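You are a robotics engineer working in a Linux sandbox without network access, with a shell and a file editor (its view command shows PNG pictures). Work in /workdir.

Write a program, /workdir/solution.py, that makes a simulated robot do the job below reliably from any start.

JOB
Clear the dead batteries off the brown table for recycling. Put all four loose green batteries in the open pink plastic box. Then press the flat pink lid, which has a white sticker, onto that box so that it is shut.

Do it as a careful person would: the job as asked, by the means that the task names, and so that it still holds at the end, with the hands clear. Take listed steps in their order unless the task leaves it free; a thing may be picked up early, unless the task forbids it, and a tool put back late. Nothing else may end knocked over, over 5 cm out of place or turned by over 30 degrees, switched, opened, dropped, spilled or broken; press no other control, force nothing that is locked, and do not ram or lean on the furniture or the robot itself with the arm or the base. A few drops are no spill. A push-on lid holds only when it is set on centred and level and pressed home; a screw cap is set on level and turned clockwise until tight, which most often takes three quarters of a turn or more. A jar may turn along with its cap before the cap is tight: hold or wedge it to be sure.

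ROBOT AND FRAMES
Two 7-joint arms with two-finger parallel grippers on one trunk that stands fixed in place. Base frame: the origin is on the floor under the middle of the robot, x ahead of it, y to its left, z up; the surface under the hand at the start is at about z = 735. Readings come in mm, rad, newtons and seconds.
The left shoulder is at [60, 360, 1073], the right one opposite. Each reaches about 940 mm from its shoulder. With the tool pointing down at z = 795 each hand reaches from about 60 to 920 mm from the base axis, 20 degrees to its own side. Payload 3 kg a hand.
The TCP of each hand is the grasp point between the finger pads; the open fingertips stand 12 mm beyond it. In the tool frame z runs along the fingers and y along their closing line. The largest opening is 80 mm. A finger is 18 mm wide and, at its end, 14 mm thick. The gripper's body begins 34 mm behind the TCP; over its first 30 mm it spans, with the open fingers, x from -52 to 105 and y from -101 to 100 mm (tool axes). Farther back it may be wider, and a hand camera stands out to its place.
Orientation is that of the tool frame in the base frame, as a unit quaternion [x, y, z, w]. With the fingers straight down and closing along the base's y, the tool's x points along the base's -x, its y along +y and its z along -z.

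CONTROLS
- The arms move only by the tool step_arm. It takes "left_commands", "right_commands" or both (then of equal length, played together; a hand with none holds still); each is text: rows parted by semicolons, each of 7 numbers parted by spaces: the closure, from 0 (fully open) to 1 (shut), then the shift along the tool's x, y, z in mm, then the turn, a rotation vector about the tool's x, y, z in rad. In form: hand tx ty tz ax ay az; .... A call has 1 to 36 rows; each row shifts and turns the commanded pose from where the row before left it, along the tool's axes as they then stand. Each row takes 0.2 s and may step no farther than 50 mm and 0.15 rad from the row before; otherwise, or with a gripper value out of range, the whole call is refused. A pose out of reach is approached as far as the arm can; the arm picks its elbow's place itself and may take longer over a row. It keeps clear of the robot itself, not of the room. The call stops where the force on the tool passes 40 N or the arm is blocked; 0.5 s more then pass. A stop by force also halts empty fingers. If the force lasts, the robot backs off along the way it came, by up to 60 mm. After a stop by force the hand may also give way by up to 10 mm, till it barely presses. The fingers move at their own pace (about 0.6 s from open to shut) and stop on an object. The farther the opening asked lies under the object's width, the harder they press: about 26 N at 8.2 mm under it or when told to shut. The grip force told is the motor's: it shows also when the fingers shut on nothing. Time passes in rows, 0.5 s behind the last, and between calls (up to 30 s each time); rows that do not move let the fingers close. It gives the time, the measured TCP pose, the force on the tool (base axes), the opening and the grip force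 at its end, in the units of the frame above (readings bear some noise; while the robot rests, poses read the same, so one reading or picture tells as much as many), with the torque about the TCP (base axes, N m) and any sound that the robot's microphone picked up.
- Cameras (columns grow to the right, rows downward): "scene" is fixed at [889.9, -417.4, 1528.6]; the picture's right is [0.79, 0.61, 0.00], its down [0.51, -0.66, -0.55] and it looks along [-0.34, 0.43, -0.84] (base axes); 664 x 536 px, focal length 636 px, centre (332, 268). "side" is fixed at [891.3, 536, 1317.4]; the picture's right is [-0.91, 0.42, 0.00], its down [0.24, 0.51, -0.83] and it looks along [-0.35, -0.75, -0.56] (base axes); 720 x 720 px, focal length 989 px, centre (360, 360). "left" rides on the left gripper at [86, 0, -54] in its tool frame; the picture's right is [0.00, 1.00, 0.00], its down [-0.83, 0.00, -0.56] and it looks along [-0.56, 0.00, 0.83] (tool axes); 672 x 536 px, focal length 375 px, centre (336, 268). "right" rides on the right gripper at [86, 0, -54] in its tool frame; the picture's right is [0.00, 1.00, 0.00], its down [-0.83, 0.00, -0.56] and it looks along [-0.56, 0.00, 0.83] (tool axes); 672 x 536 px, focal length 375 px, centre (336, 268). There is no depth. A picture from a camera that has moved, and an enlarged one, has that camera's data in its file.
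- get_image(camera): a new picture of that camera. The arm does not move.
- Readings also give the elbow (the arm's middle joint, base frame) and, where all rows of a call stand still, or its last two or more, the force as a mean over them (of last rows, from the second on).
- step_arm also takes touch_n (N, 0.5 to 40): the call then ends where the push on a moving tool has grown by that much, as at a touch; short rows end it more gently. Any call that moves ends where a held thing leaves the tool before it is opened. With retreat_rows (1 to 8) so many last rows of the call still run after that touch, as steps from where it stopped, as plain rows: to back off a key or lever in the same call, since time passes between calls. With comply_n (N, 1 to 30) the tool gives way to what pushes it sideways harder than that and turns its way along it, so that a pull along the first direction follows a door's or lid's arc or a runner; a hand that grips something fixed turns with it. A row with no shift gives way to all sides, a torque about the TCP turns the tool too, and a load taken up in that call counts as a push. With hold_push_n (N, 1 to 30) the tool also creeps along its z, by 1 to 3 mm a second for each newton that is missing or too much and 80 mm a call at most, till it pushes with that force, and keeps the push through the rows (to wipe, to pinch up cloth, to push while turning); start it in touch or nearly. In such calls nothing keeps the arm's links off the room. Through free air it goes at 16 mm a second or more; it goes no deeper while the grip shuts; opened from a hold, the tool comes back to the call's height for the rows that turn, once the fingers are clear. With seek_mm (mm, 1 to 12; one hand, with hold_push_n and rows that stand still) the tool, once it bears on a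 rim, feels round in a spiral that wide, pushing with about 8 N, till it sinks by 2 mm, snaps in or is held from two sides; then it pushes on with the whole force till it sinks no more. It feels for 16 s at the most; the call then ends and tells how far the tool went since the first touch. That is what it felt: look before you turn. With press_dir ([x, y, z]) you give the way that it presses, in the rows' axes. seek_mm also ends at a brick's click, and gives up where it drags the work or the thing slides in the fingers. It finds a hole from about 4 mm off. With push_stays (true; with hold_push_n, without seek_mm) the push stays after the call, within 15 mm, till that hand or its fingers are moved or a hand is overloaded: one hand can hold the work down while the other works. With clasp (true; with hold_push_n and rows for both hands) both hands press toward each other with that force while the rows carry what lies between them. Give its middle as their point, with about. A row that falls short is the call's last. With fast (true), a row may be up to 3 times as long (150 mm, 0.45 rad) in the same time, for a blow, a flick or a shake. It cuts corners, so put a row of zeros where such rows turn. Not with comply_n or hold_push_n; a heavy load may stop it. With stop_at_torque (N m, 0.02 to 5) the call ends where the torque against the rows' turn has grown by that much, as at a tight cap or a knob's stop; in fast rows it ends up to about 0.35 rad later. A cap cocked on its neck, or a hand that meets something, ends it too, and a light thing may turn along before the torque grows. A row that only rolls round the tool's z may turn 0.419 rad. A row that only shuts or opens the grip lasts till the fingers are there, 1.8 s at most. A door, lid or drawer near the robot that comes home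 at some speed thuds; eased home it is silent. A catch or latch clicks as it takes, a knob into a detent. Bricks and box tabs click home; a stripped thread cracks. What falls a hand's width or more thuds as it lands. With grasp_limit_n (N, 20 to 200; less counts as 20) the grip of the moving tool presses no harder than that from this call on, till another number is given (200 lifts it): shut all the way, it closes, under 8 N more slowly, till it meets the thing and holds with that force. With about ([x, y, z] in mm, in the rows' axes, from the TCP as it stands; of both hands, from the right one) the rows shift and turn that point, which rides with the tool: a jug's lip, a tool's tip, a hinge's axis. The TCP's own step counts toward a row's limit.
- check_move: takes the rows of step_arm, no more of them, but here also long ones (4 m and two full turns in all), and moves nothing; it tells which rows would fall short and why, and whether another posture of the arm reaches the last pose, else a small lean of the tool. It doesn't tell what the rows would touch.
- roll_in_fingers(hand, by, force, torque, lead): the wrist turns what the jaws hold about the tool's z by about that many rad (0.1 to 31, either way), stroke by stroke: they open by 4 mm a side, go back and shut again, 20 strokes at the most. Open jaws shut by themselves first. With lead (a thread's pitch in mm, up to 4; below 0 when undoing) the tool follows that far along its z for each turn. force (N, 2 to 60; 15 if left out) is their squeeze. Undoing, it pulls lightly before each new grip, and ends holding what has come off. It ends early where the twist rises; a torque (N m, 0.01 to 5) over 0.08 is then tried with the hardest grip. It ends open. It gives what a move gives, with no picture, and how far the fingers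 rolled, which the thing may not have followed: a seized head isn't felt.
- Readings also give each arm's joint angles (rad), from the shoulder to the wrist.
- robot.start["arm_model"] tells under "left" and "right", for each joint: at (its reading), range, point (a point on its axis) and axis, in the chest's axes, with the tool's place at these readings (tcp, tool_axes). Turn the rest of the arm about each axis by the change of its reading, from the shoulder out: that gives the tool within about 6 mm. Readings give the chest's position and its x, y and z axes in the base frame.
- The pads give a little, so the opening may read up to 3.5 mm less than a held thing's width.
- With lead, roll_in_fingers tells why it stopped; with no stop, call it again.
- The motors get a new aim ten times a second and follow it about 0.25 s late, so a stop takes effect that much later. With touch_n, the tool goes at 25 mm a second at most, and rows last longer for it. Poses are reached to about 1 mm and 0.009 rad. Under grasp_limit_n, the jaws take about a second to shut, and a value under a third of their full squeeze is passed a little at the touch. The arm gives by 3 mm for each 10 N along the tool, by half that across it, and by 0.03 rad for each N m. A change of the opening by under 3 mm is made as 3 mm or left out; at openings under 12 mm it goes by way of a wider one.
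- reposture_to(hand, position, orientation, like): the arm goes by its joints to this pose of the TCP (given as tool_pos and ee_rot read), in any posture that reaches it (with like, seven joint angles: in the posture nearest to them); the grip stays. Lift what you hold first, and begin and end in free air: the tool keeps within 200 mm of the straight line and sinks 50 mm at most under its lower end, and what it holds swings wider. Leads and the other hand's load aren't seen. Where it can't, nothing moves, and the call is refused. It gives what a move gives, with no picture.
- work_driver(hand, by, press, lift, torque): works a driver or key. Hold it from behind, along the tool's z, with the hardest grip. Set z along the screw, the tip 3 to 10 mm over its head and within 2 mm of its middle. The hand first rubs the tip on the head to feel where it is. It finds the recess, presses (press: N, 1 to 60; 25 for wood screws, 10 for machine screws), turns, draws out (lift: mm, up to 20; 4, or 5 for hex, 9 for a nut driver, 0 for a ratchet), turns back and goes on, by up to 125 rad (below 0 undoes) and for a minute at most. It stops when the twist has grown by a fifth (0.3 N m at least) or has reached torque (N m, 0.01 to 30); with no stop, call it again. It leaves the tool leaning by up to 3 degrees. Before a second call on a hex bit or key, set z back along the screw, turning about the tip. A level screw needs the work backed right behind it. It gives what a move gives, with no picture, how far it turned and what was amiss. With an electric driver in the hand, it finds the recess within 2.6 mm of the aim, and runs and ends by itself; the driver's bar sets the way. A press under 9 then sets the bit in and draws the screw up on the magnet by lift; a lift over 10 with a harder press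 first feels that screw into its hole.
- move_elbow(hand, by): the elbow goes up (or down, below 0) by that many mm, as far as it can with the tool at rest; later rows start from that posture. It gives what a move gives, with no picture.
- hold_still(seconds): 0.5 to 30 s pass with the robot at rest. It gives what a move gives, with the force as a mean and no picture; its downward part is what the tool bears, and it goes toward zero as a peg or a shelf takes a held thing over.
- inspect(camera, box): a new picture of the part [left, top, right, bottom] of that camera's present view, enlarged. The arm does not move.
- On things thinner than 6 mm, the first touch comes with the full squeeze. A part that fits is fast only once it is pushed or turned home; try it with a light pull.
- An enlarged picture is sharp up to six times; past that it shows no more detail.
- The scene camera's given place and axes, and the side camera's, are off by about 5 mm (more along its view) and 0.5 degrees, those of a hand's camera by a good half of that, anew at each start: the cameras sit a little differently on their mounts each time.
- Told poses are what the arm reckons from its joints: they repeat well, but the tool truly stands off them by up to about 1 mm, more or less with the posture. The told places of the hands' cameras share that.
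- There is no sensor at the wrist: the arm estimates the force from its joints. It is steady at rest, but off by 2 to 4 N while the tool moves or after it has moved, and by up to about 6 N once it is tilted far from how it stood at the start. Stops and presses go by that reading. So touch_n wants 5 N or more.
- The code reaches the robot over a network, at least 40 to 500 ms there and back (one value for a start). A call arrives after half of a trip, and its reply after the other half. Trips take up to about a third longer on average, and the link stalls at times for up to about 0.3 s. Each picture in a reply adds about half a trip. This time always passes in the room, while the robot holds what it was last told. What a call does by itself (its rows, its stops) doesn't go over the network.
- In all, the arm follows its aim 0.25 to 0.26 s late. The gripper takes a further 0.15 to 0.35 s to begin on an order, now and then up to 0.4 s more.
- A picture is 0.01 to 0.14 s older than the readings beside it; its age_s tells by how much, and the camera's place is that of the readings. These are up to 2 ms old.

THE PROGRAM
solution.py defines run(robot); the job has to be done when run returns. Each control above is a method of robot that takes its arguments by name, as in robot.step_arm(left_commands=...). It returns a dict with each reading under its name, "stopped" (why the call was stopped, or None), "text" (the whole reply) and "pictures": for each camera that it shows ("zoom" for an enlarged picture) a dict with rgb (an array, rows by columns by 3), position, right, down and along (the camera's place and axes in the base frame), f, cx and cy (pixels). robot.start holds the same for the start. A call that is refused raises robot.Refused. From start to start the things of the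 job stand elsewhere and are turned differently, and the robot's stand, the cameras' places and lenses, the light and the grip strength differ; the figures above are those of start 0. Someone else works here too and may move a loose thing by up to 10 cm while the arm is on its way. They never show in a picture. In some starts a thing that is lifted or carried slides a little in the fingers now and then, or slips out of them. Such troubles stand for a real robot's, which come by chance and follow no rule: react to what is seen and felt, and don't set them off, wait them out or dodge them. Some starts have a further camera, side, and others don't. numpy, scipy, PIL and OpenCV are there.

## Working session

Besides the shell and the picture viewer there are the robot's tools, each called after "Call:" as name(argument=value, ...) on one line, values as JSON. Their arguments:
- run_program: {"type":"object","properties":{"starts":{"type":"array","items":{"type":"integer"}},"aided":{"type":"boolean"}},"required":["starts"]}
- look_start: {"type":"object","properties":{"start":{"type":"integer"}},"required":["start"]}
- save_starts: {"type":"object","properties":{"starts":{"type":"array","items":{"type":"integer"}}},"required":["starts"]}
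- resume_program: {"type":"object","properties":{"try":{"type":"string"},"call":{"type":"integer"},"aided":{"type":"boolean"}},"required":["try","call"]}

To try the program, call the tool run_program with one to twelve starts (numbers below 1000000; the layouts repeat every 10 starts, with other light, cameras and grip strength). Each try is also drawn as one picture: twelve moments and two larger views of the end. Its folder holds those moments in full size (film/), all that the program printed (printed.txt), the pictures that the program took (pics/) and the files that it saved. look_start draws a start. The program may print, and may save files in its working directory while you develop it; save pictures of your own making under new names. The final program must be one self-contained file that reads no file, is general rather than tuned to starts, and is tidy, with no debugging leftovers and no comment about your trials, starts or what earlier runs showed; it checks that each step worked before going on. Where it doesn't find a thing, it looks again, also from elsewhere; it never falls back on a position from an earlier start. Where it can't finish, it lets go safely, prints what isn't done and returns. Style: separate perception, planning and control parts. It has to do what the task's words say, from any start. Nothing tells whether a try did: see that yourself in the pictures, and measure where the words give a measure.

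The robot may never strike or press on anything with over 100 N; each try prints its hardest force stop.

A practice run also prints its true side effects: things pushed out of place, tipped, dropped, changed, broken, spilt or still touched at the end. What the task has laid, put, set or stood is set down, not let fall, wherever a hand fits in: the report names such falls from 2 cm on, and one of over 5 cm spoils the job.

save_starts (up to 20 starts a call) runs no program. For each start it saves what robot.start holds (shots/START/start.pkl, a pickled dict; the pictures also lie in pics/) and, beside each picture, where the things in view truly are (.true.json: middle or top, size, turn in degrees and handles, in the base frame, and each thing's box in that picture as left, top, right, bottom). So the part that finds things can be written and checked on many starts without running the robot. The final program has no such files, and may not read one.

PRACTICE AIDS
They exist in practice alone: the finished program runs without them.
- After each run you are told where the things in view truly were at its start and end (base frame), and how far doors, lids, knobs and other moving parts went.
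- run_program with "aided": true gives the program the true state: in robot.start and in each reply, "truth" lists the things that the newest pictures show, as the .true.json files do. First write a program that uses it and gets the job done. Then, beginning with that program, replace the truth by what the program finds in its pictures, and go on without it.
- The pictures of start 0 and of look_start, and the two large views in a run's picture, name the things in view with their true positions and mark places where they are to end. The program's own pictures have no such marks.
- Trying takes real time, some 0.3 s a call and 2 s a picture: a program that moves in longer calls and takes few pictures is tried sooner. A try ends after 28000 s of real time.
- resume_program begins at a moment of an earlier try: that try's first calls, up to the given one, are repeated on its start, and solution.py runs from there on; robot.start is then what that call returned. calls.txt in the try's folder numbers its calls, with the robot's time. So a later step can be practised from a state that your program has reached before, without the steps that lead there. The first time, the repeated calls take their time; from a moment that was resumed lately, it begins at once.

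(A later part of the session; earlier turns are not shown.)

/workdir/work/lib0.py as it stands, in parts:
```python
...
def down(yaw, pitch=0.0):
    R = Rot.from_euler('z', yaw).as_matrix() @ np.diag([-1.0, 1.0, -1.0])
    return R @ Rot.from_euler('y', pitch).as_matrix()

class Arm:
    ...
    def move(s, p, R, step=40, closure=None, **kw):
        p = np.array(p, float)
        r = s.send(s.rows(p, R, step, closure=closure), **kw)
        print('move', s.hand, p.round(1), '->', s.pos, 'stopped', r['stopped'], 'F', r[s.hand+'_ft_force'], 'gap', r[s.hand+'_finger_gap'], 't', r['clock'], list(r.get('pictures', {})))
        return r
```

Call:
run_program(starts=[0], aided=true)

```text
start 0: the program ran to its end; ended at 23 s after 17 calls; force stops 0; side effects: none; picture: runs/002_start0/film.png
truly, at the start (base frame, mm): battery middle [646.0, -209.0, 742.0], turned -70.0 degrees; plastic box middle [756.0, -105.0, 751.0], turned 170.0 degrees; battery middle [641.0, 76.0, 742.0], turned -20.0 degrees; battery middle [783.0, -198.0, 742.0], turned -45.0 degrees; battery middle [595.0, -20.0, 742.0], turned -90.0 degrees; cross screwdriver middle [800.0, 260.0, 750.0], turned -20.0 degrees; box lid middle [778.0, 100.0, 737.0], turned -90.0 degrees
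truly, at the end (base frame, mm): battery middle [646.0, -209.0, 742.0], turned -70.0 degrees; plastic box middle [756.0, -105.0, 751.0], turned 170.0 degrees; battery middle [641.0, 76.0, 742.0], turned -20.0 degrees; battery middle [783.0, -198.0, 742.0], turned -45.0 degrees; battery middle [595.0, -20.0, 742.0], turned -90.0 degrees; cross screwdriver middle [800.0, 260.0, 750.0], turned -20.0 degrees; box lid middle [778.0, 100.0, 737.0], turned -90.0 degrees
t_ee_rot: [0.001, 1.0, 0.0, -0.001]
left_ft_force: [0.4, -1.3, -1.1]
left_moment: [0.18, 0.12, 0.03]
left_finger_gap: 80.0
left_gripper_force: 0.1
left_joint angles: [0.291, 0.99, 0.086, 1.159, -0.084, 0.998, 0.382]
left_elbow: [354.1, 264.1, 1178.1]
right_tool_pos: [604.5, -330.6, 992.7]
right_ee_rot: [0.0, 1.0, 0.0, 0.001]
right_ft_force: [-0.6, -0.2, -1.2]
right_moment: [-0.03, -0.01, -0.24]
right_finger_gap: 80.0
right_gripper_force: 0.1
right_joint angles: [0.094, 0.086, -0.04, 2.178, 0.005, 0.878, 0.051]
right_elbow: [169.0, -353.1, 1381.0]
left joints allow a turn about the tool's z of: [4.363, -1.92]
chest position: [0.0, -0.1, 1072.9]
chest axes: [[1.0, -0.0001, 0.0002], [0.0001, 1.0, 0.0], [-0.0002, 0.0, 1.0]]
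dict_keys(['stopped', 'text', 'clock', 'left_tool_pos', 'left_ee_rot', 'left_ft_force', 'left_moment', 'left_finger_gap', 'left_gripper_force', 'left_joint angles', 'left_elbow', 'right_tool_pos', 'right_ee_rot', 'right_ft_force', 'right_moment', 'right_finger_gap', 'right_gripper_force', 'right_joint angles', 'right_elbow', "left joints allow a turn about the tool's z of", 'chest position', 'chest axes', 'truth', 'pictures'])
2.33 times; it has an f, cx and cy of its own dict_keys(['stopped', 'text', '2.33 times; it has an f, cx and cy of its own', 'truth', 'pictures'])
move left [778. 100. 775.] -> [778.  100.3 774.3] stopped None F [1.2, -1.9, -0.5] gap 80.0 t 3.4 []
move left [760. 100. 800.] -> [767.3 100.  788.7] stopped None F [0.6, -0.9, -1.6] gap 80.0 t 4.8 []
move left [778. 100. 800.] -> [778.1 100.3 800.1] stopped None F [0.0, -1.6, -1.3] gap 80.0 t 7.9 []
move left [778. 100. 765.] -> [777.4  98.9 764.4] stopped None F [0.8, -0.4, -0.4] gap 80.0 t 8.9 []
move left [650. 300. 950.] -> [649.6 301.3 950.3] stopped None F [0.2, -0.9, -0.4] gap 80.0 t 11.9 []
move right [ 756. -105.  850.] -> [ 756.9 -105.5  850.7] stopped None F [-1.2, 0.2, -0.1] gap 80.0 t 14.1 []
move right [ 756. -105.  800.] -> [ 755.7 -104.5  799.5] stopped None F [0.3, 0.8, 0.4] gap 80.0 t 15.0 []
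move right [ 756. -105.  850.] -> [ 755.9 -105.7  849.2] stopped None F [-0.9, 0.5, -1.4] gap 80.0 t 18.1 []
move right [ 756. -105.  800.] -> [ 756.  -105.   800.7] stopped None F [0.6, -0.5, 0.8] gap 0.0 t 19.6 []
right hand would fall short: row 2 (row 2: the arm is stretched; short by 183.0 mm and 0.0 rad; no clear posture reaches the last pose from here)
move right [ 600. -300.  950.] -> [ 598.5 -298.7  950.5] stopped None F [0.3, 0.6, -0.8] gap 80.0 t 23.1 []
```

```bash
cd /workdir; ls runs/002_start0 runs/002_start0/*/; cat runs/002_start0/calls.txt; head -c 3500 runs/002_start0/printed.txt
```

```text
runs/002_start0:
calls.txt
film
film.png
pics
printed.txt
solution.py

runs/002_start0/film/:
00_0s.png
01_0s.png
02_8s.png
03_8s.png
04_8s.png
05_14s.png
06_14s.png
07_20s.png
08_20s.png
09_20s.png
10_23s.png
11_23s.png

runs/002_start0/pics/:
000_left.json
000_left.png
000_right.json
000_right.png
000_scene.json
000_scene.png
000_side.json
000_side.png
002_zoom.json
002_zoom.png
005_zoom.json
005_zoom.png
016_zoom.json
016_zoom.png
017_zoom.json
017_zoom.png
018_zoom.json
018_zoom.png
1 2.2 s step_arm
2 2.3 s inspect
3 3.4 s step_arm
4 4.8 s step_arm
5 4.9 s inspect
6 7.9 s step_arm
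7 8.9 s step_arm
8 11.9 s step_arm
9 14.1 s step_arm
10 15.0 s step_arm
11 18.1 s step_arm
12 19.6 s step_arm
13 19.7 s inspect
14 19.9 s inspect
15 20.0 s inspect
16 20.1 s check_move
17 23.1 s step_arm
[{'name': 'battery', 'centre': [646.0, -209.0, 742.0], 'size': [14.0, 14.0, 50.0], 'yaw': -70.0, 'tilt': 90, 'foot_top_z': [734.0, 750.0]}, {'name': 'plastic box', 'centre': [756.0, -105.0, 751.0], 'size': [122.0, 66.0, 32.0], 'yaw': 170.0, 'tilt': 0, 'foot_top_z': [735.0, 767.0]}, {'name': 'battery', 'centre': [641.0, 76.0, 742.0], 'size': [14.0, 14.0, 50.0], 'yaw': -20.0, 'tilt': 90, 'foot_top_z': [734.0, 750.0]}, {'name': 'battery', 'centre': [783.0, -198.0, 742.0], 'size': [14.0, 14.0, 50.0], 'yaw': -45.0, 'tilt': 90, 'foot_top_z': [732.0, 752.0]}, {'name': 'battery', 'centre': [595.0, -20.0, 742.0], 'size': [14.0, 14.0, 50.0], 'yaw': -90.0, 'tilt': 90, 'foot_top_z': [734.0, 750.0]}, {'name': 'cross screwdriver', 'centre': [800.0, 260.0, 750.0], 'size': [204.0, 34.0, 31.0], 'yaw': -20.0, 'tilt': 0, 'foot_top_z': [735.0, 766.0], 'handles': [[747.0, 279.0, 750.0]]}, {'name': 'box lid', 'centre': [778.0, 100.0, 737.0], 'size': [126.0, 74.0, 4.0], 'yaw': -90.0, 'tilt': 1, 'foot_top_z': [734.0, 739.0]}]
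['Refused', 'start']
move left [778. 100. 830.] -> [778.3 100.2 831. ] stopped None F [0.4, -1.3, -1.1] gap 80.0 t 2.2 []
clock: 2.2
left_tool_pos: [778.3, 100.2, 831.0]
left_ee_rot: [0.001, 1.0, 0.0, -0.001]
left_ft_force: [0.4, -1.3, -1.1]
left_moment: [0.18, 0.12, 0.03]
left_finger_gap: 80.0
left_gripper_force: 0.1
left_joint angles: [0.291, 0.99, 0.086, 1.159, -0.084, 0.998, 0.382]
left_elbow: [354.1, 264.1, 1178.1]
right_tool_pos: [604.5, -330.6, 992.7]
right_ee_rot: [0.0, 1.0, 0.0, 0.001]
right_ft_force: [-0.6, -0.2, -1.2]
right_moment: [-0.03, -0.01, -0.24]
right_finger_gap: 80.0
right_gripper_force: 0.1
right_joint angles: [0.094, 0.086, -0.04, 2.178, 0.005, 0.878, 0.051]
right_elbow: [169.0, -353.1, 1381.0]
left joints allow a turn about the tool's z of: [4.363, -1.92]
chest position: [0.0, -0.1, 1072.9]
chest axes: [[1.0, -0.0001, 0.0002], [0.0001, 1.0, 0.0], [-0.0002, 0.0, 1.0]]
dict_keys(['stopped', 'text', 'clock', 'left_tool_pos', 'left_ee_rot', 'left_ft_force', 'left_moment', 'left_finger_gap', 'left_gripper_force', 'left_joint angles', 'left_elbow', 'right_tool_pos', 'right_ee_rot', 'right_ft_force', 'right_moment', 'right_finger_gap', 'right_gripper_force', 'right_joint angles', 'right_elbow', "left joints allow a turn about the tool's z of", 'chest position', 'chest axes', 'truth', 'pictures'])
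2.33 times; it has an f, cx and cy of its own dict_keys(['stopped', 'text', '2.33 times; it has an f, cx and cy of its own', 'truth', 'pictures'])
move left [778. 100. 775.] -> [778.  100.3 774.3] stopped None F [1.2, -1.9, -0.5] gap 80.0 t 3.4 []
move left [760. 100. 800.] -> [767.3 100.  788.7] stopped None F [0.6, -0.9, -1.6] gap 80.0 t 4.8 []
move left [778. 100. 800.] -> [778.1 100.3 800.1] stopped None F [0.0, -1.6, -1.3] gap 80.0 t 7.9 []
move left [778. 100. 765.] -> [777.4  98.9 764.4] stopped None F [0.8, -0.4, -0.4] gap 80.0 t 8.9 []
move left [650. 300. 950.] -> [649.6 301.3 950.3] stopped None F [0.2, -0.9, -0.4] gap 80.0 t 11.9 []
move right [ 756. -105.  850.] -> [ 756.9 -105.5  850.7] stopped None F [-1.2, 0.2, -0.1] gap 80.0 t 14.1 []
move right [ 756. -105.  800.] -> [ 755.7 -104.5  799.5] stopped None F [0.3, 0.8, 0.4] gap 80.0 t 15.0 []
move right [ 756. -105.  850.] -> [ 755.9 -105.7  849.2] stopped None F [-0.9, 0.5, -1.4] gap 80.0 t 18.1 []
move right [ 756. -105.  800.] -> [ 756.  -105.   800.7] stopped None F [0.6, -0.5, 0.8] gap 0.0 t 19.6 []
right hand would fall short: row 2 (row 2: the arm is stretched
```

```bash
cd /workdir; cat work/lib0.py > solution.py; cat >> solution.py <<'EOF'

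def run(robot):
    sh = {'r': robot.start}
    L, Rr = Arm(robot, 'left', sh), Arm(robot, 'right', sh)
    r = L.move([778, 100, 830], down(0))
    r = robot.get_image(camera='left'); print(r.keys(), r['text'])
    r = L.move([778, 100, 765], down(0))
    r = robot.get_image(camera='left')
    r = L.move([735, 100, 760], down(0))
    r = robot.get_image(camera='left')
    r = robot.inspect(camera='left', box=[220, 200, 460, 390])
    r = L.move([778, 100, 800], down(-math.pi/2))
    r = robot.get_image(camera='left')
    r = L.move([778, 100, 760], down(-math.pi/2))
    r = robot.get_image(camera='left')
    r = L.move([778, 100, 850], down(0))
    r = L.move([650, 300, 950], down(0))
    r = Rr.move([756, -105, 850], down(math.radians(-10)))
    r = robot.get_image(camera='right')
    r = Rr.move([756, -105, 800], down(math.radians(-10)))
    r = robot.get_image(camera='right')
    r = Rr.move([756, -105, 850], down(math.radians(80)))
    r = robot.get_image(camera='right')
    r = Rr.move([756, -105, 790], down(math.radians(80)), closure=0.8)
    r = robot.get_image(camera='right')
    r = robot.inspect(camera='side', box=[80, 300, 320, 560])
    r = Rr.move([756, -105, 790], down(math.radians(-10)), closure=0.8)
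    r = robot.inspect(camera='side', box=[80, 300, 320, 560])
    r = Rr.move([600, -300, 950], down(0), closure=0)
EOF
```

```text
(no output)
```

Call:
run_program(starts=[0], aided=true)

```text
start 0: the program ran to its end; ended at 27 s after 25 calls; force stops 0; side effects: none; picture: runs/003_start0/film.png
truly, at the start (base frame, mm): battery middle [646.0, -209.0, 742.0], turned -70.0 degrees; plastic box middle [756.0, -105.0, 751.0], turned 170.0 degrees; battery middle [641.0, 76.0, 742.0], turned -20.0 degrees; battery middle [783.0, -198.0, 742.0], turned -45.0 degrees; battery middle [595.0, -20.0, 742.0], turned -90.0 degrees; cross screwdriver middle [800.0, 260.0, 750.0], turned -20.0 degrees; box lid middle [778.0, 100.0, 737.0], turned -90.0 degrees
truly, at the end (base frame, mm): battery middle [646.0, -209.0, 742.0], turned -70.0 degrees; plastic box middle [756.0, -105.0, 751.0], turned 170.0 degrees; battery middle [641.0, 76.0, 742.0], turned -20.0 degrees; battery middle [783.0, -198.0, 742.0], turned -45.0 degrees; battery middle [595.0, -20.0, 742.0], turned -90.0 degrees; cross screwdriver middle [800.0, 260.0, 750.0], turned -20.0 degrees; box lid middle [778.0, 100.0, 737.0], turned -90.0 degrees
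move left [778. 100. 830.] -> [778.2 100.5 830.5] stopped None F [0.5, -1.3, -1.2] gap 80.0 t 2.2 []
dict_keys(['stopped', 'text', 'taken', 'truth', 'pictures']) taken
move left [778. 100. 765.] -> [778.2  99.4 764.9] stopped None F [0.7, -2.0, -1.2] gap 80.0 t 3.5 []
move left [735. 100. 760.] -> [734.5 100.9 760.1] stopped None F [0.5, -1.0, -0.3] gap 80.0 t 4.6 []
move left [778. 100. 800.] -> [778.3  98.5 799.2] stopped None F [0.1, -1.5, -1.2] gap 80.0 t 7.9 []
move left [778. 100. 760.] -> [778.9 100.7 762. ] stopped None F [0.7, -1.0, 0.3] gap 80.0 t 8.8 []
move left [778. 100. 850.] -> [776.7 100.1 847.7] stopped None F [0.1, -0.9, -0.2] gap 80.0 t 11.9 []
move left [650. 300. 950.] -> [649.9 299.8 950.6] stopped None F [-0.2, -1.8, -0.9] gap 80.0 t 13.9 []
move right [ 756. -105.  850.] -> [ 756.2 -104.4  849.6] stopped None F [0.1, 1.7, 0.3] gap 80.0 t 16.3 []
move right [ 756. -105.  800.] -> [ 756.3 -105.4  801.4] stopped None F [-0.1, 2.2, 1.0] gap 80.0 t 17.5 []
move right [ 756. -105.  850.] -> [ 756.6 -105.8  848.8] stopped None F [0.9, 1.9, -0.7] gap 80.0 t 20.6 []
move right [ 756. -105.  790.] -> [ 755.8 -104.4  790.8] stopped None F [0.4, 1.0, 0.0] gap 16.3 t 21.7 []
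move right [ 756. -105.  790.] -> [ 755.6 -105.   788.9] stopped None F [1.9, 1.0, -1.2] gap 16.3 t 25.0 []
move right [ 600. -300.  950.] -> [ 600.3 -300.2  949. ] stopped None F [1.9, 0.9, -1.8] gap 80.0 t 27.3 []
```

```bash
cd /workdir; ls runs/003_start0/pics/*.png; cat > work/mont.py <<'EOF'
import sys
from PIL import Image
out=sys.argv[1]; cols=int(sys.argv[2]); fs=sys.argv[3:]
ims=[Image.open(f).convert('RGB') for f in fs]
w=max(i.width for i in ims); h=max(i.height for i in ims)
rows=(len(ims)+cols-1)//cols
W=Image.new('RGB',(w*cols,h*rows))
for k,i in enumerate(ims): W.paste(i,((k%cols)*w,(k//cols)*h))
if W.width>2000: W=W.resize((2000,int(W.height*2000/W.width)),Image.LANCZOS)
W.save(out)
EOF
cd runs/003_start0/pics; F=$(ls *.png | grep -v ^000); python3 ../../../work/mont.py ../../../work/m1.png 3 $(echo $F | cut -d' ' -f1-6); python3 ../../../work/mont.py ../../../work/m2.png 3 $(echo $F | cut -d' ' -f7-12)
```

```text
runs/003_start0/pics/000_left.png
runs/003_start0/pics/000_right.png
runs/003_start0/pics/000_scene.png
runs/003_start0/pics/000_side.png
runs/003_start0/pics/002_left.png
runs/003_start0/pics/004_left.png
runs/003_start0/pics/006_left.png
runs/003_start0/pics/007_zoom.png
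runs/003_start0/pics/010_left.png
runs/003_start0/pics/012_left.png
runs/003_start0/pics/017_right.png
runs/003_start0/pics/019_right.png
runs/003_start0/pics/022_right.png
runs/003_start0/pics/024_right.png
runs/003_start0/pics/025_zoom.png
runs/003_start0/pics/027_zoom.png
```

View /workdir/work/m1.png

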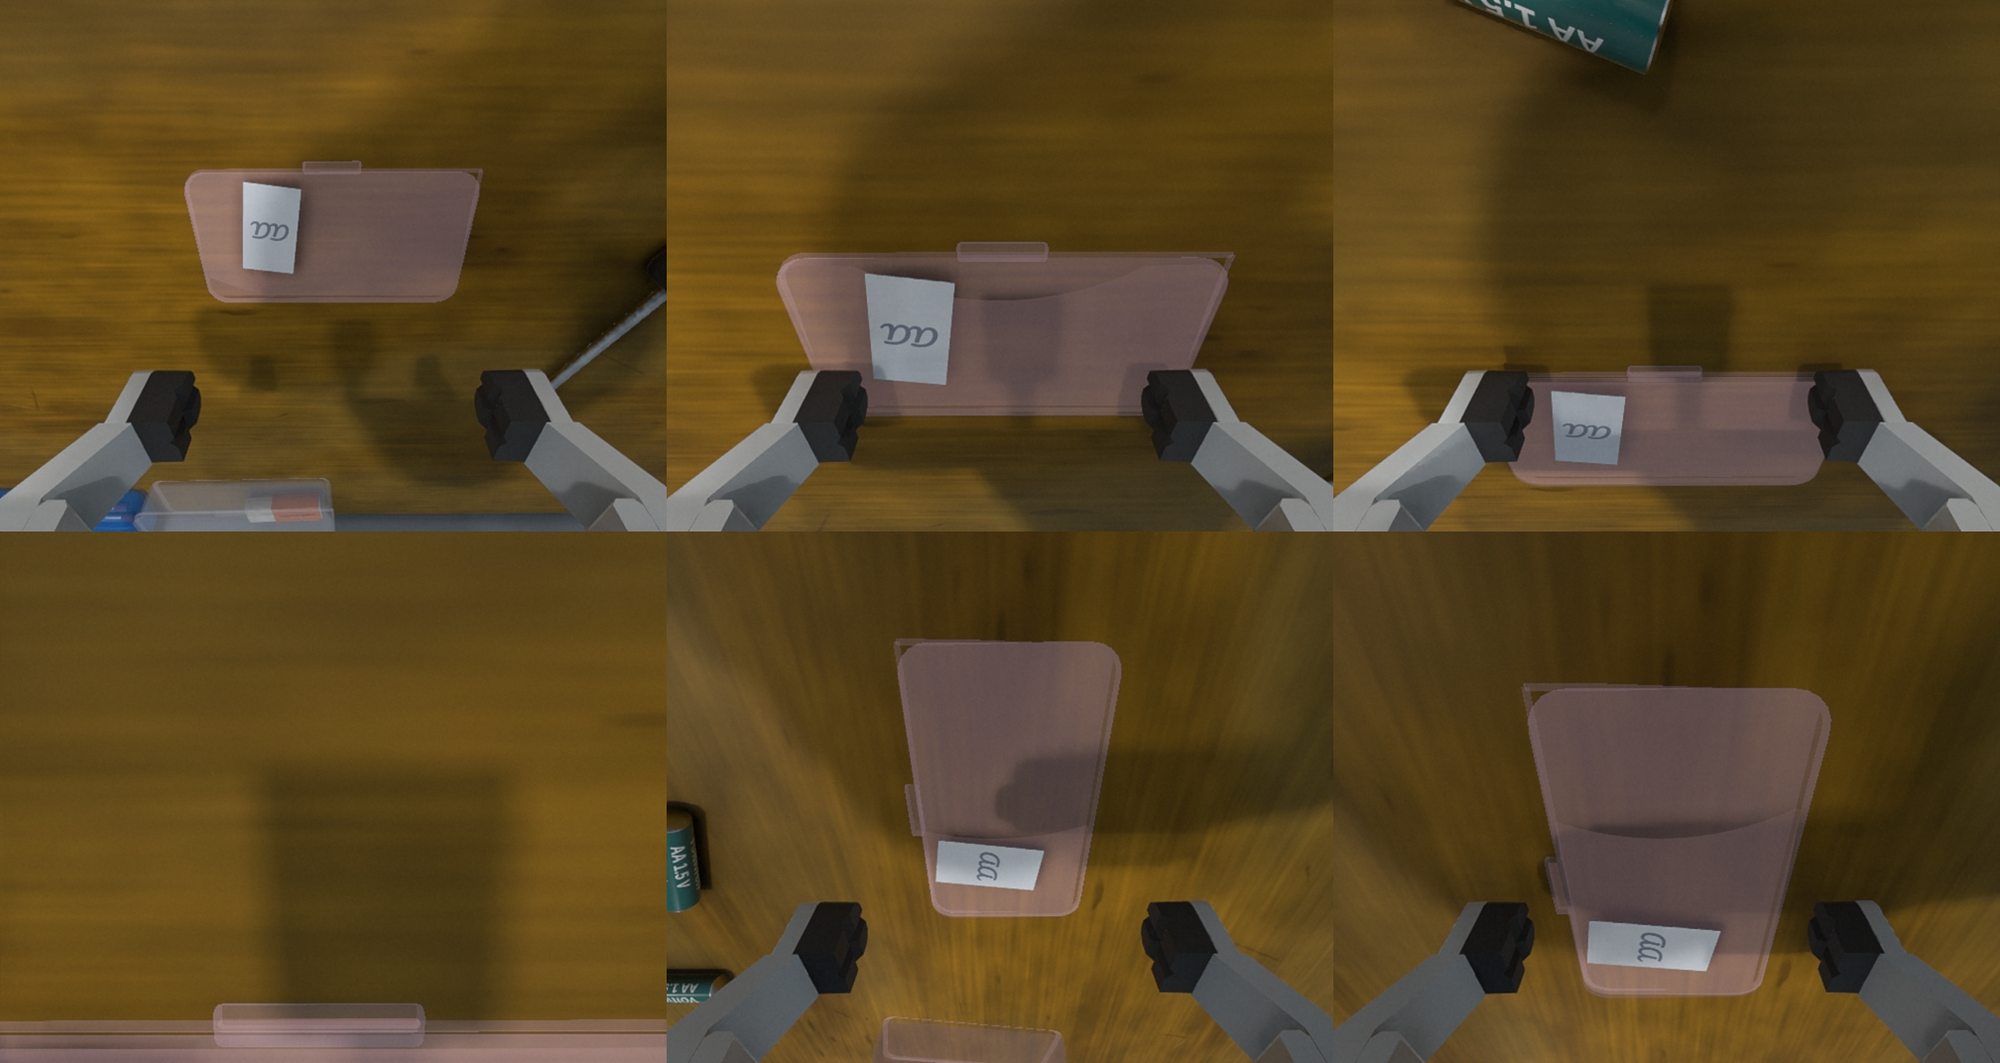

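View /workdir/work/m2.png

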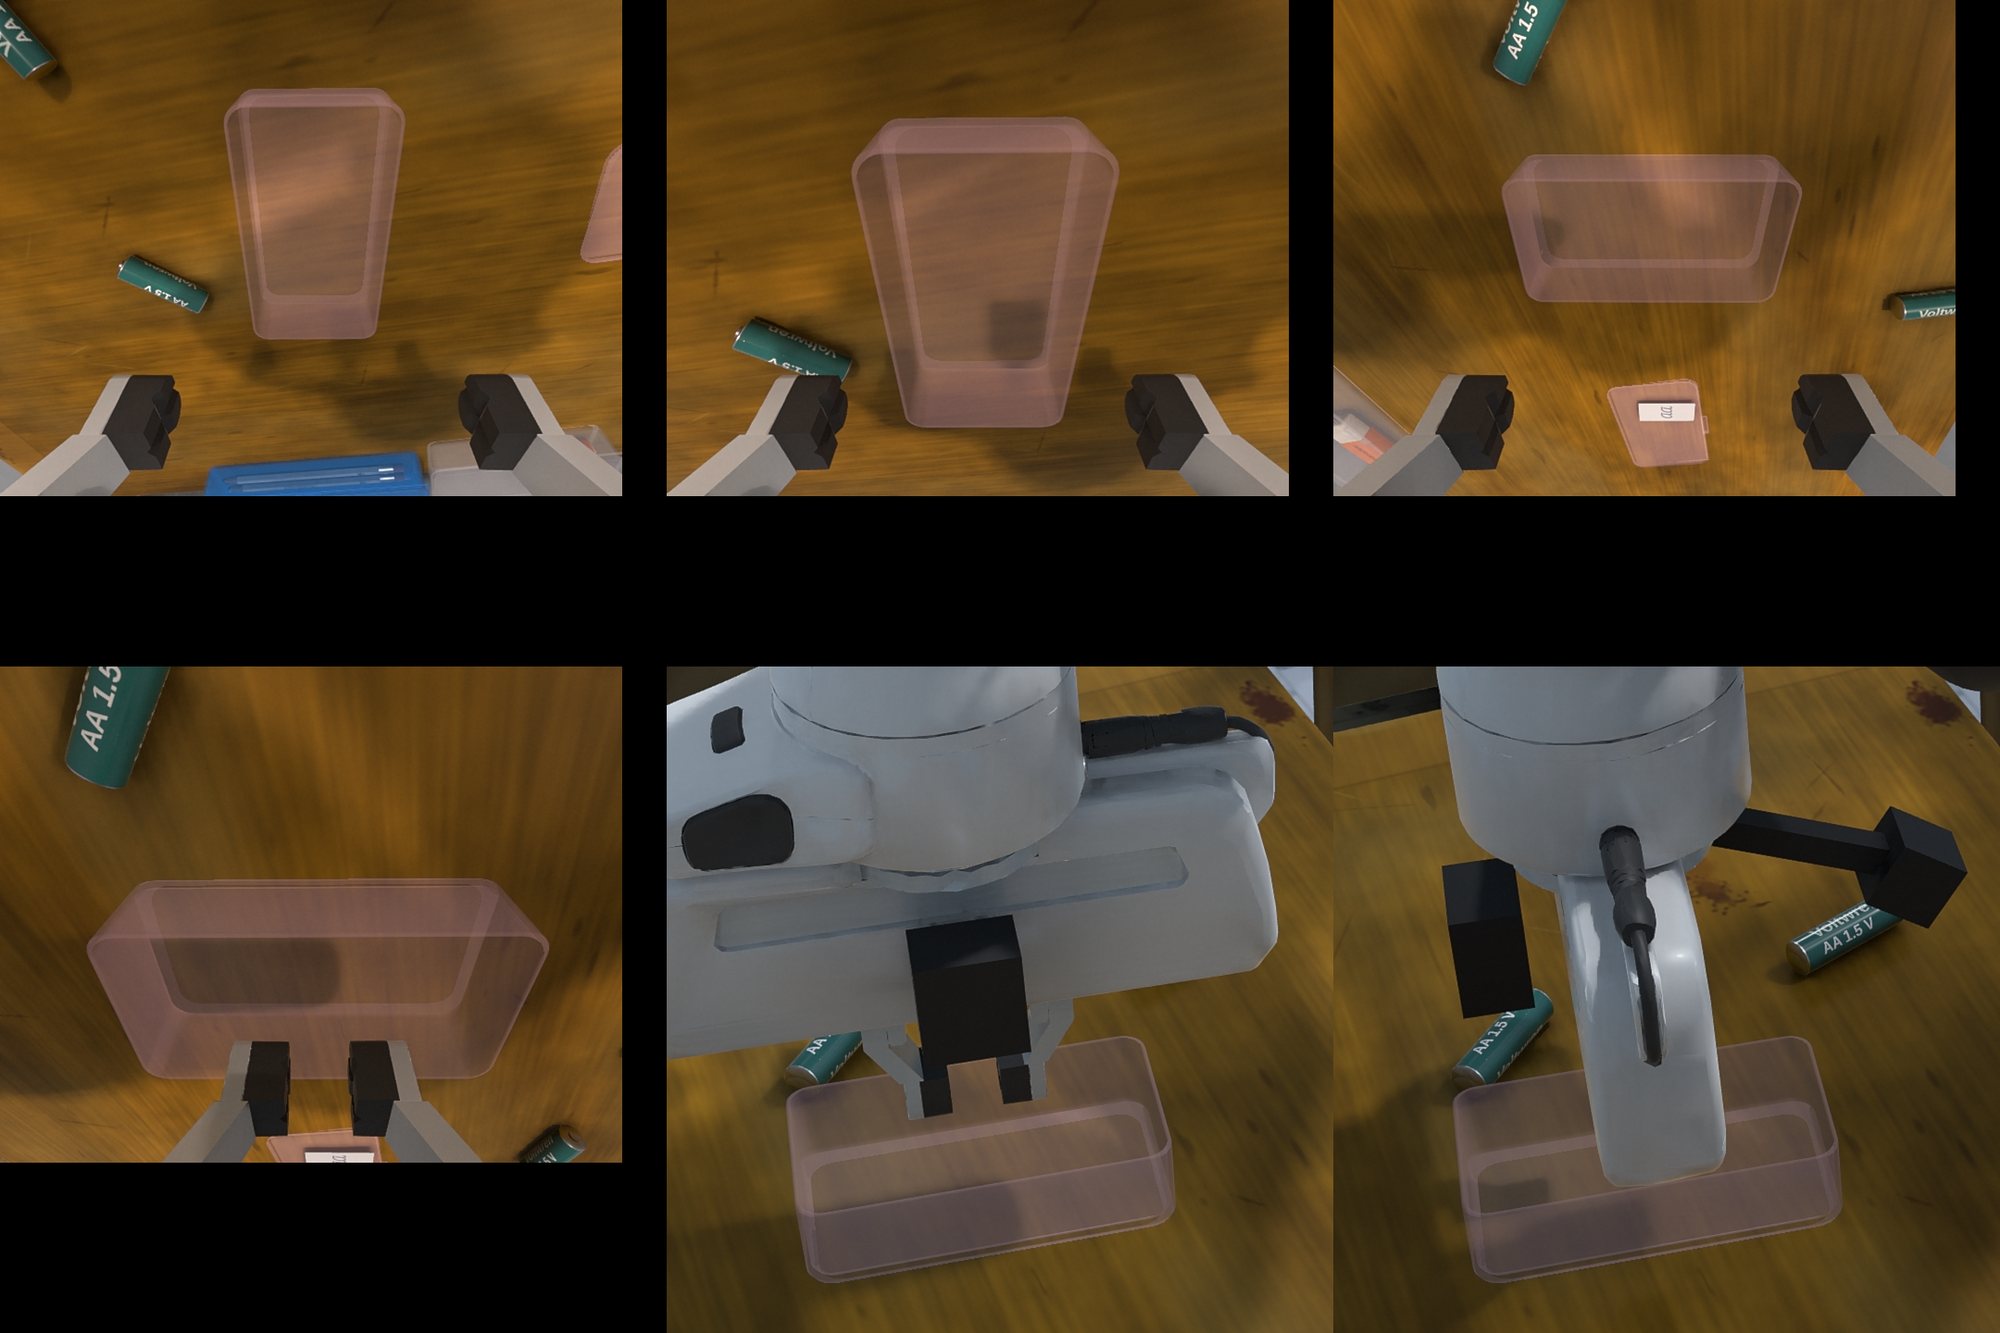

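```bash
cd /workdir; cat > work/geo.py <<'EOF'
import json, numpy as np, cv2
from PIL import Image
def load(png):
    d=json.load(open(png[:-4]+'.json'))
    p={k:(np.array(v,float) if isinstance(v,list) else v) for k,v in d.items()}
    p['rgb']=np.array(Image.open(png).convert('RGB'))
    return p
def proj(p,X):
    d=np.asarray(X,float)-p['position']
    z=d@p['along']
    return np.stack([p['cx']+p['f']*(d@p['right'])/z,p['cy']+p['f']*(d@p['down'])/z],-1)
def ortho(p,c,half,res,z):
    xs=c[0]+np.arange(-half[0],half[0],res); ys=c[1]+np.arange(-half[1],half[1],res)
    X,Y=np.meshgrid(xs,ys,indexing='ij')
    uv=proj(p,np.stack([X,Y,np.full_like(X,z)],-1)).astype(np.float32)-0.5
    return cv2.remap(p['rgb'],uv[...,0],uv[...,1],cv2.INTER_CUBIC)
EOF
python3 - <<'EOF'
import sys; sys.path.insert(0,'work')
from geo import *
ims=[]
for n in ['002_left','004_left','010_left','012_left']:
    p=load(f'runs/003_start0/pics/{n}.png')
    o=ortho(p,(778,100),(50,75),0.16,738.5).copy()
    o=np.clip(o.astype(float)*1.6,0,255).astype(np.uint8)
    for k in range(-7,8):
        u=int((75+k*10)/0.16); o[:12,u]=255; o[-12:,u]=255
    for k in range(-4,5):
        u=int((50+k*10)/0.16); o[u,:12]=255; o[u,-12:]=255
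    ims.append(o)
Image.fromarray(np.vstack([np.hstack(ims[:2]),np.hstack(ims[2:])])).save('work/m1.png')
EOF
```

```text
(no output)
```

View /workdir/work/m1.png

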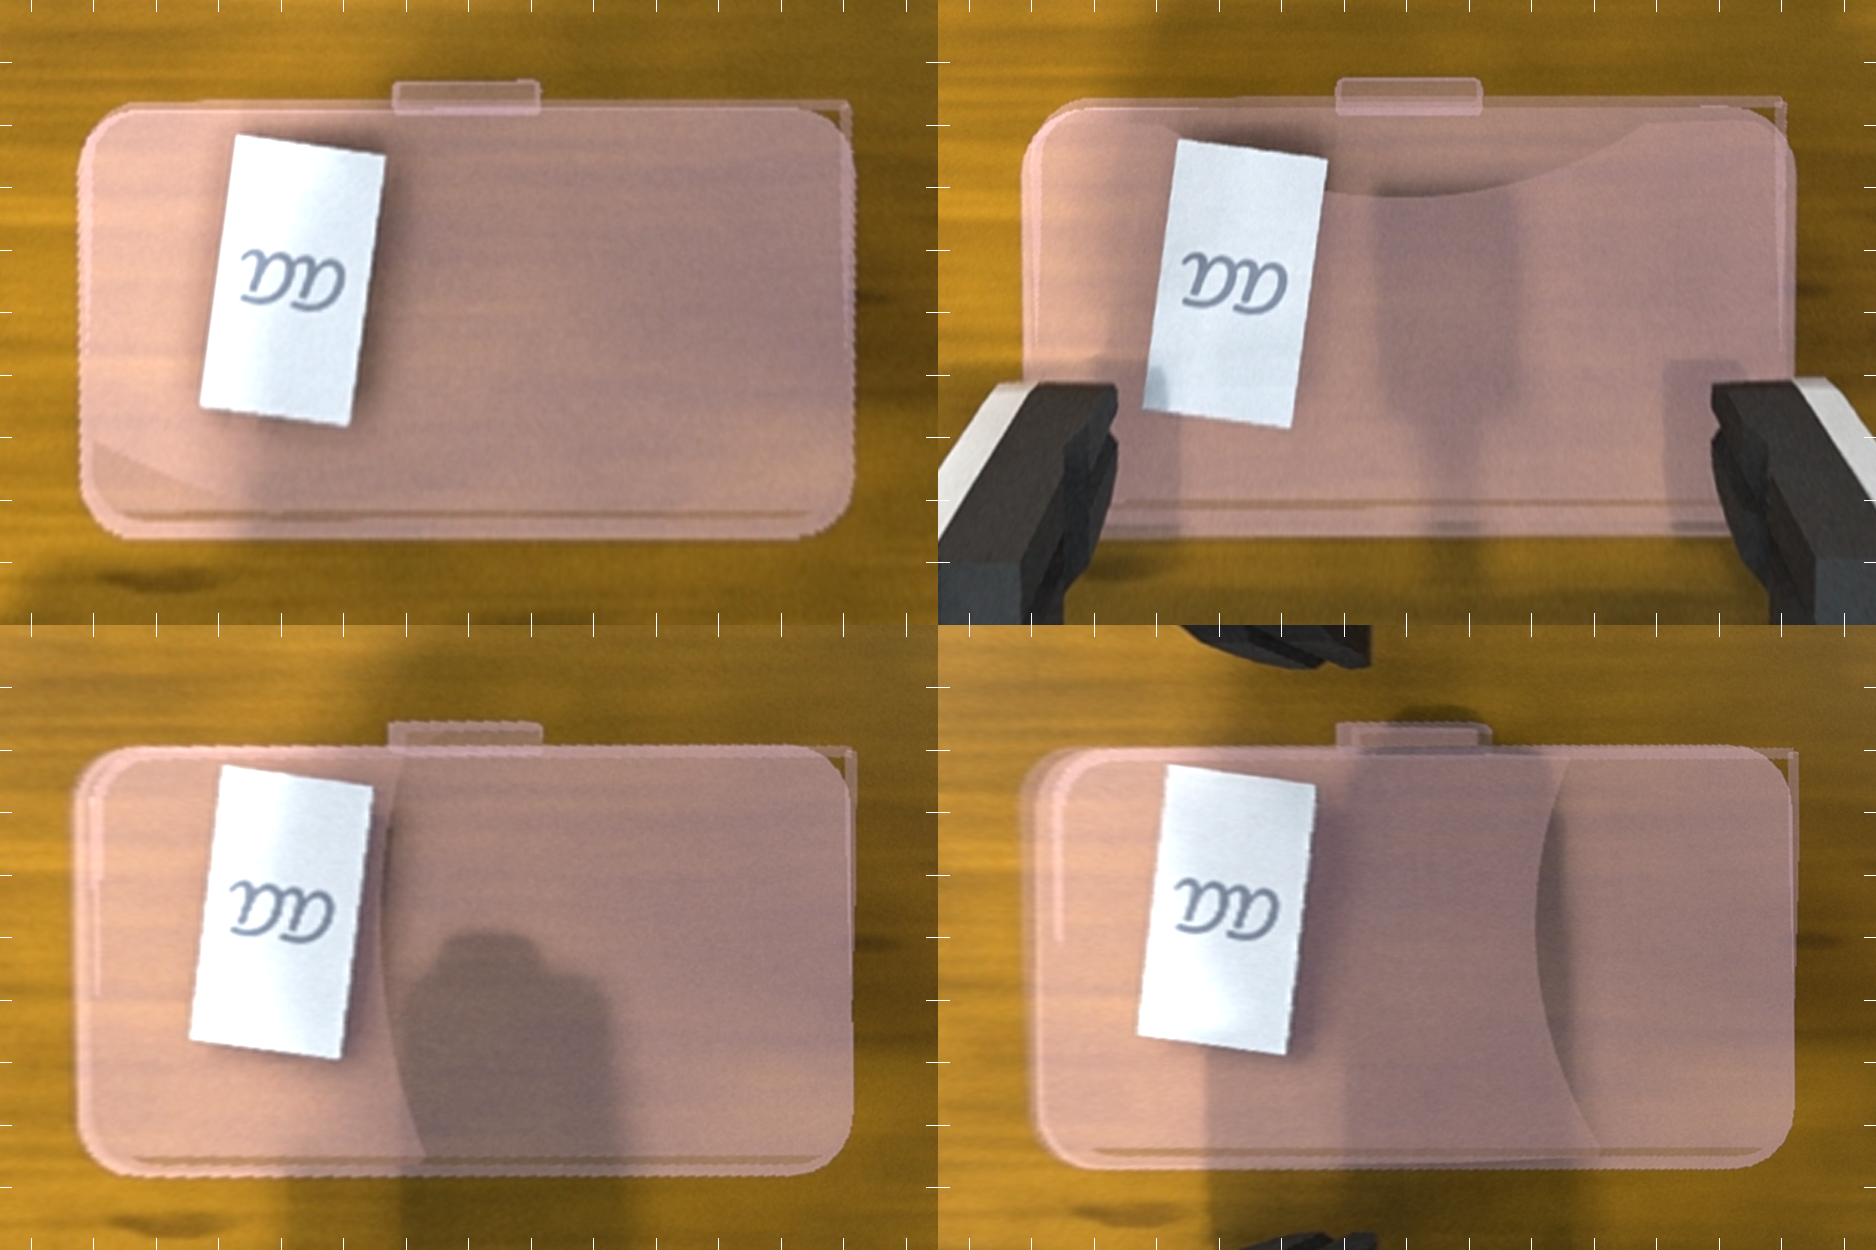

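```bash
cd /workdir; python3 - <<'EOF'
import pickle, numpy as np
from PIL import Image
W=Image.new('RGB',(500*4,160*10))
for s in range(20):
    d=pickle.load(open(f'shots/{s}/start.pkl','rb'))
    for j,c in enumerate(['left','right']):
        W.paste(Image.fromarray(d['pictures'][c]['rgb'][340:536,86:586]).resize((500,196)).crop((0,0,500,160)),(((s%2)*2+j)*500,(s//2)*160))
W.save('work/m1.png')
EOF
python3 - <<'EOF'
import sys; sys.path.insert(0,'/workdir/work')
from geo import *
import pickle
from scipy.optimize import least_squares
from scipy.spatial.transform import Rotation as Rot
for s in range(12):
    d=pickle.load(open(f'/workdir/shots/{s}/start.pkl','rb'))
    for c in ['left','right']:
        p=d['pictures'][c]
        R=Rot.from_quat(d[c+'_ee_rot']).as_matrix()
        out=[]
        for t in json.load(open(f'/workdir/shots/{s}/pics/000_{c}.true.json'))['things']:
            if 'box' in t and t['name']=='battery':
                b=t['box']
                if b[0]>2 and b[2]<669: out.append((np.array([(b[0]+b[2])/2,(b[1]+b[3])/2])-proj(p,t['centre'])).round(1).tolist())
        print(s,c,(R.T@(p['position']-d[c+'_tool_pos'])).round(1),(R.T@p['along']).round(3),out)
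EOF
```

```text
0 left [ 85.9  -0.8 -54.9] [-0.563  0.003  0.827] [[1.5, 1.4], [0.6, 1.3]]
0 right [ 85.5  -0.7 -53.8] [-0.563  0.002  0.827] [[6.2, 5.0], [5.8, 5.6]]
1 left [ 85.9   0.3 -55.1] [-0.564 -0.002  0.826] [[-5.3, -1.6], [-4.9, 9.5]]
1 right [ 85.2   1.3 -53.5] [-0.564 -0.001  0.826] [[0.8, -2.3], [-0.3, -1.7], [2.8, -3.2]]
2 left [ 86.    0.4 -55. ] [-0.563  0.001  0.827] [[-4.3, 3.0], [-7.5, 1.1]]
2 right [ 85.2   1.  -53.6] [-0.563 -0.     0.826] [[2.8, 3.2], [3.0, 0.6], [0.0, 3.2]]
3 left [ 86.5   0.5 -55.4] [-0.561 -0.001  0.828] [[0.5, -0.3], [-1.1, -0.3]]
3 right [ 87.4   1.1 -53.8] [-0.561 -0.     0.828] [[-1.7, -1.4], [-1.4, -1.5], [-0.7, -1.9]]
4 left [ 85.7   0.1 -55.3] [-0.562  0.     0.827] [[-0.2, 2.4], [-2.2, 2.0], [-2.1, 2.5]]
4 right [ 84.7   0.5 -53.9] [-0.561  0.     0.828] [[6.4, -1.4], [5.1, -0.1]]
5 left [ 86.2  -0.3 -55.4] [-0.563 -0.001  0.827] [[-1.3, 1.1], [-2.8, -0.5]]
5 right [ 86.1  -1.8 -53.8] [-0.563 -0.002  0.826] [[2.4, -1.5], [2.3, -0.4]]
6 left [ 86.6  -0.1 -55.3] [-0.563 -0.001  0.826] [[-1.1, 0.8], [-5.1, 1.3], [-3.5, -0.8]]
6 right [ 87.5  -0.1 -53.9] [-0.563 -0.001  0.827] [[-0.9, 2.0], [-1.0, 0.6], [-2.8, 2.5]]
7 left [ 86.4   0.5 -55.2] [-0.563  0.001  0.826] [[-4.6, -0.4]]
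7 right [ 87.2   0.4 -53.8] [-0.564  0.001  0.826] [[3.2, -6.3], [2.1, -5.2]]
8 left [ 86.2   0.7 -55.4] [-0.562 -0.001  0.828] [[-6.8, -2.3], [-12.1, -4.5]]
8 right [ 86.2   1.4 -53.8] [-0.562 -0.     0.827] [[2.8, 2.9], [3.6, 1.0], [2.9, 1.1], [3.3, 1.0]]
9 left [ 85.7  -0.  -55.5] [-0.562  0.001  0.827] [[0.7, 1.3], [-0.1, 0.4]]
9 right [ 84.9   0.5 -53.8] [-0.562 -0.     0.827] [[3.4, -0.6], [2.5, -0.6]]
10 left [ 85.9   0.5 -55. ] [-0.562 -0.001  0.827] [[-2.1, 1.3], [-3.5, 1.5], [-3.1, 1.2]]
10 right [ 85.8   1.2 -53.6] [-0.563 -0.     0.827] [[-0.1, 2.9], [-0.7, 1.8], [-2.1, 4.6]]
11 left [ 86.5  -0.4 -55.2] [-0.561  0.001  0.828] [[-2.9, 2.2], [-5.2, 2.2], [-4.7, 1.4]]
11 right [ 87.5  -1.1 -53.7] [-0.563  0.     0.827] [[-3.6, -1.6], [-5.1, -2.5]]
```

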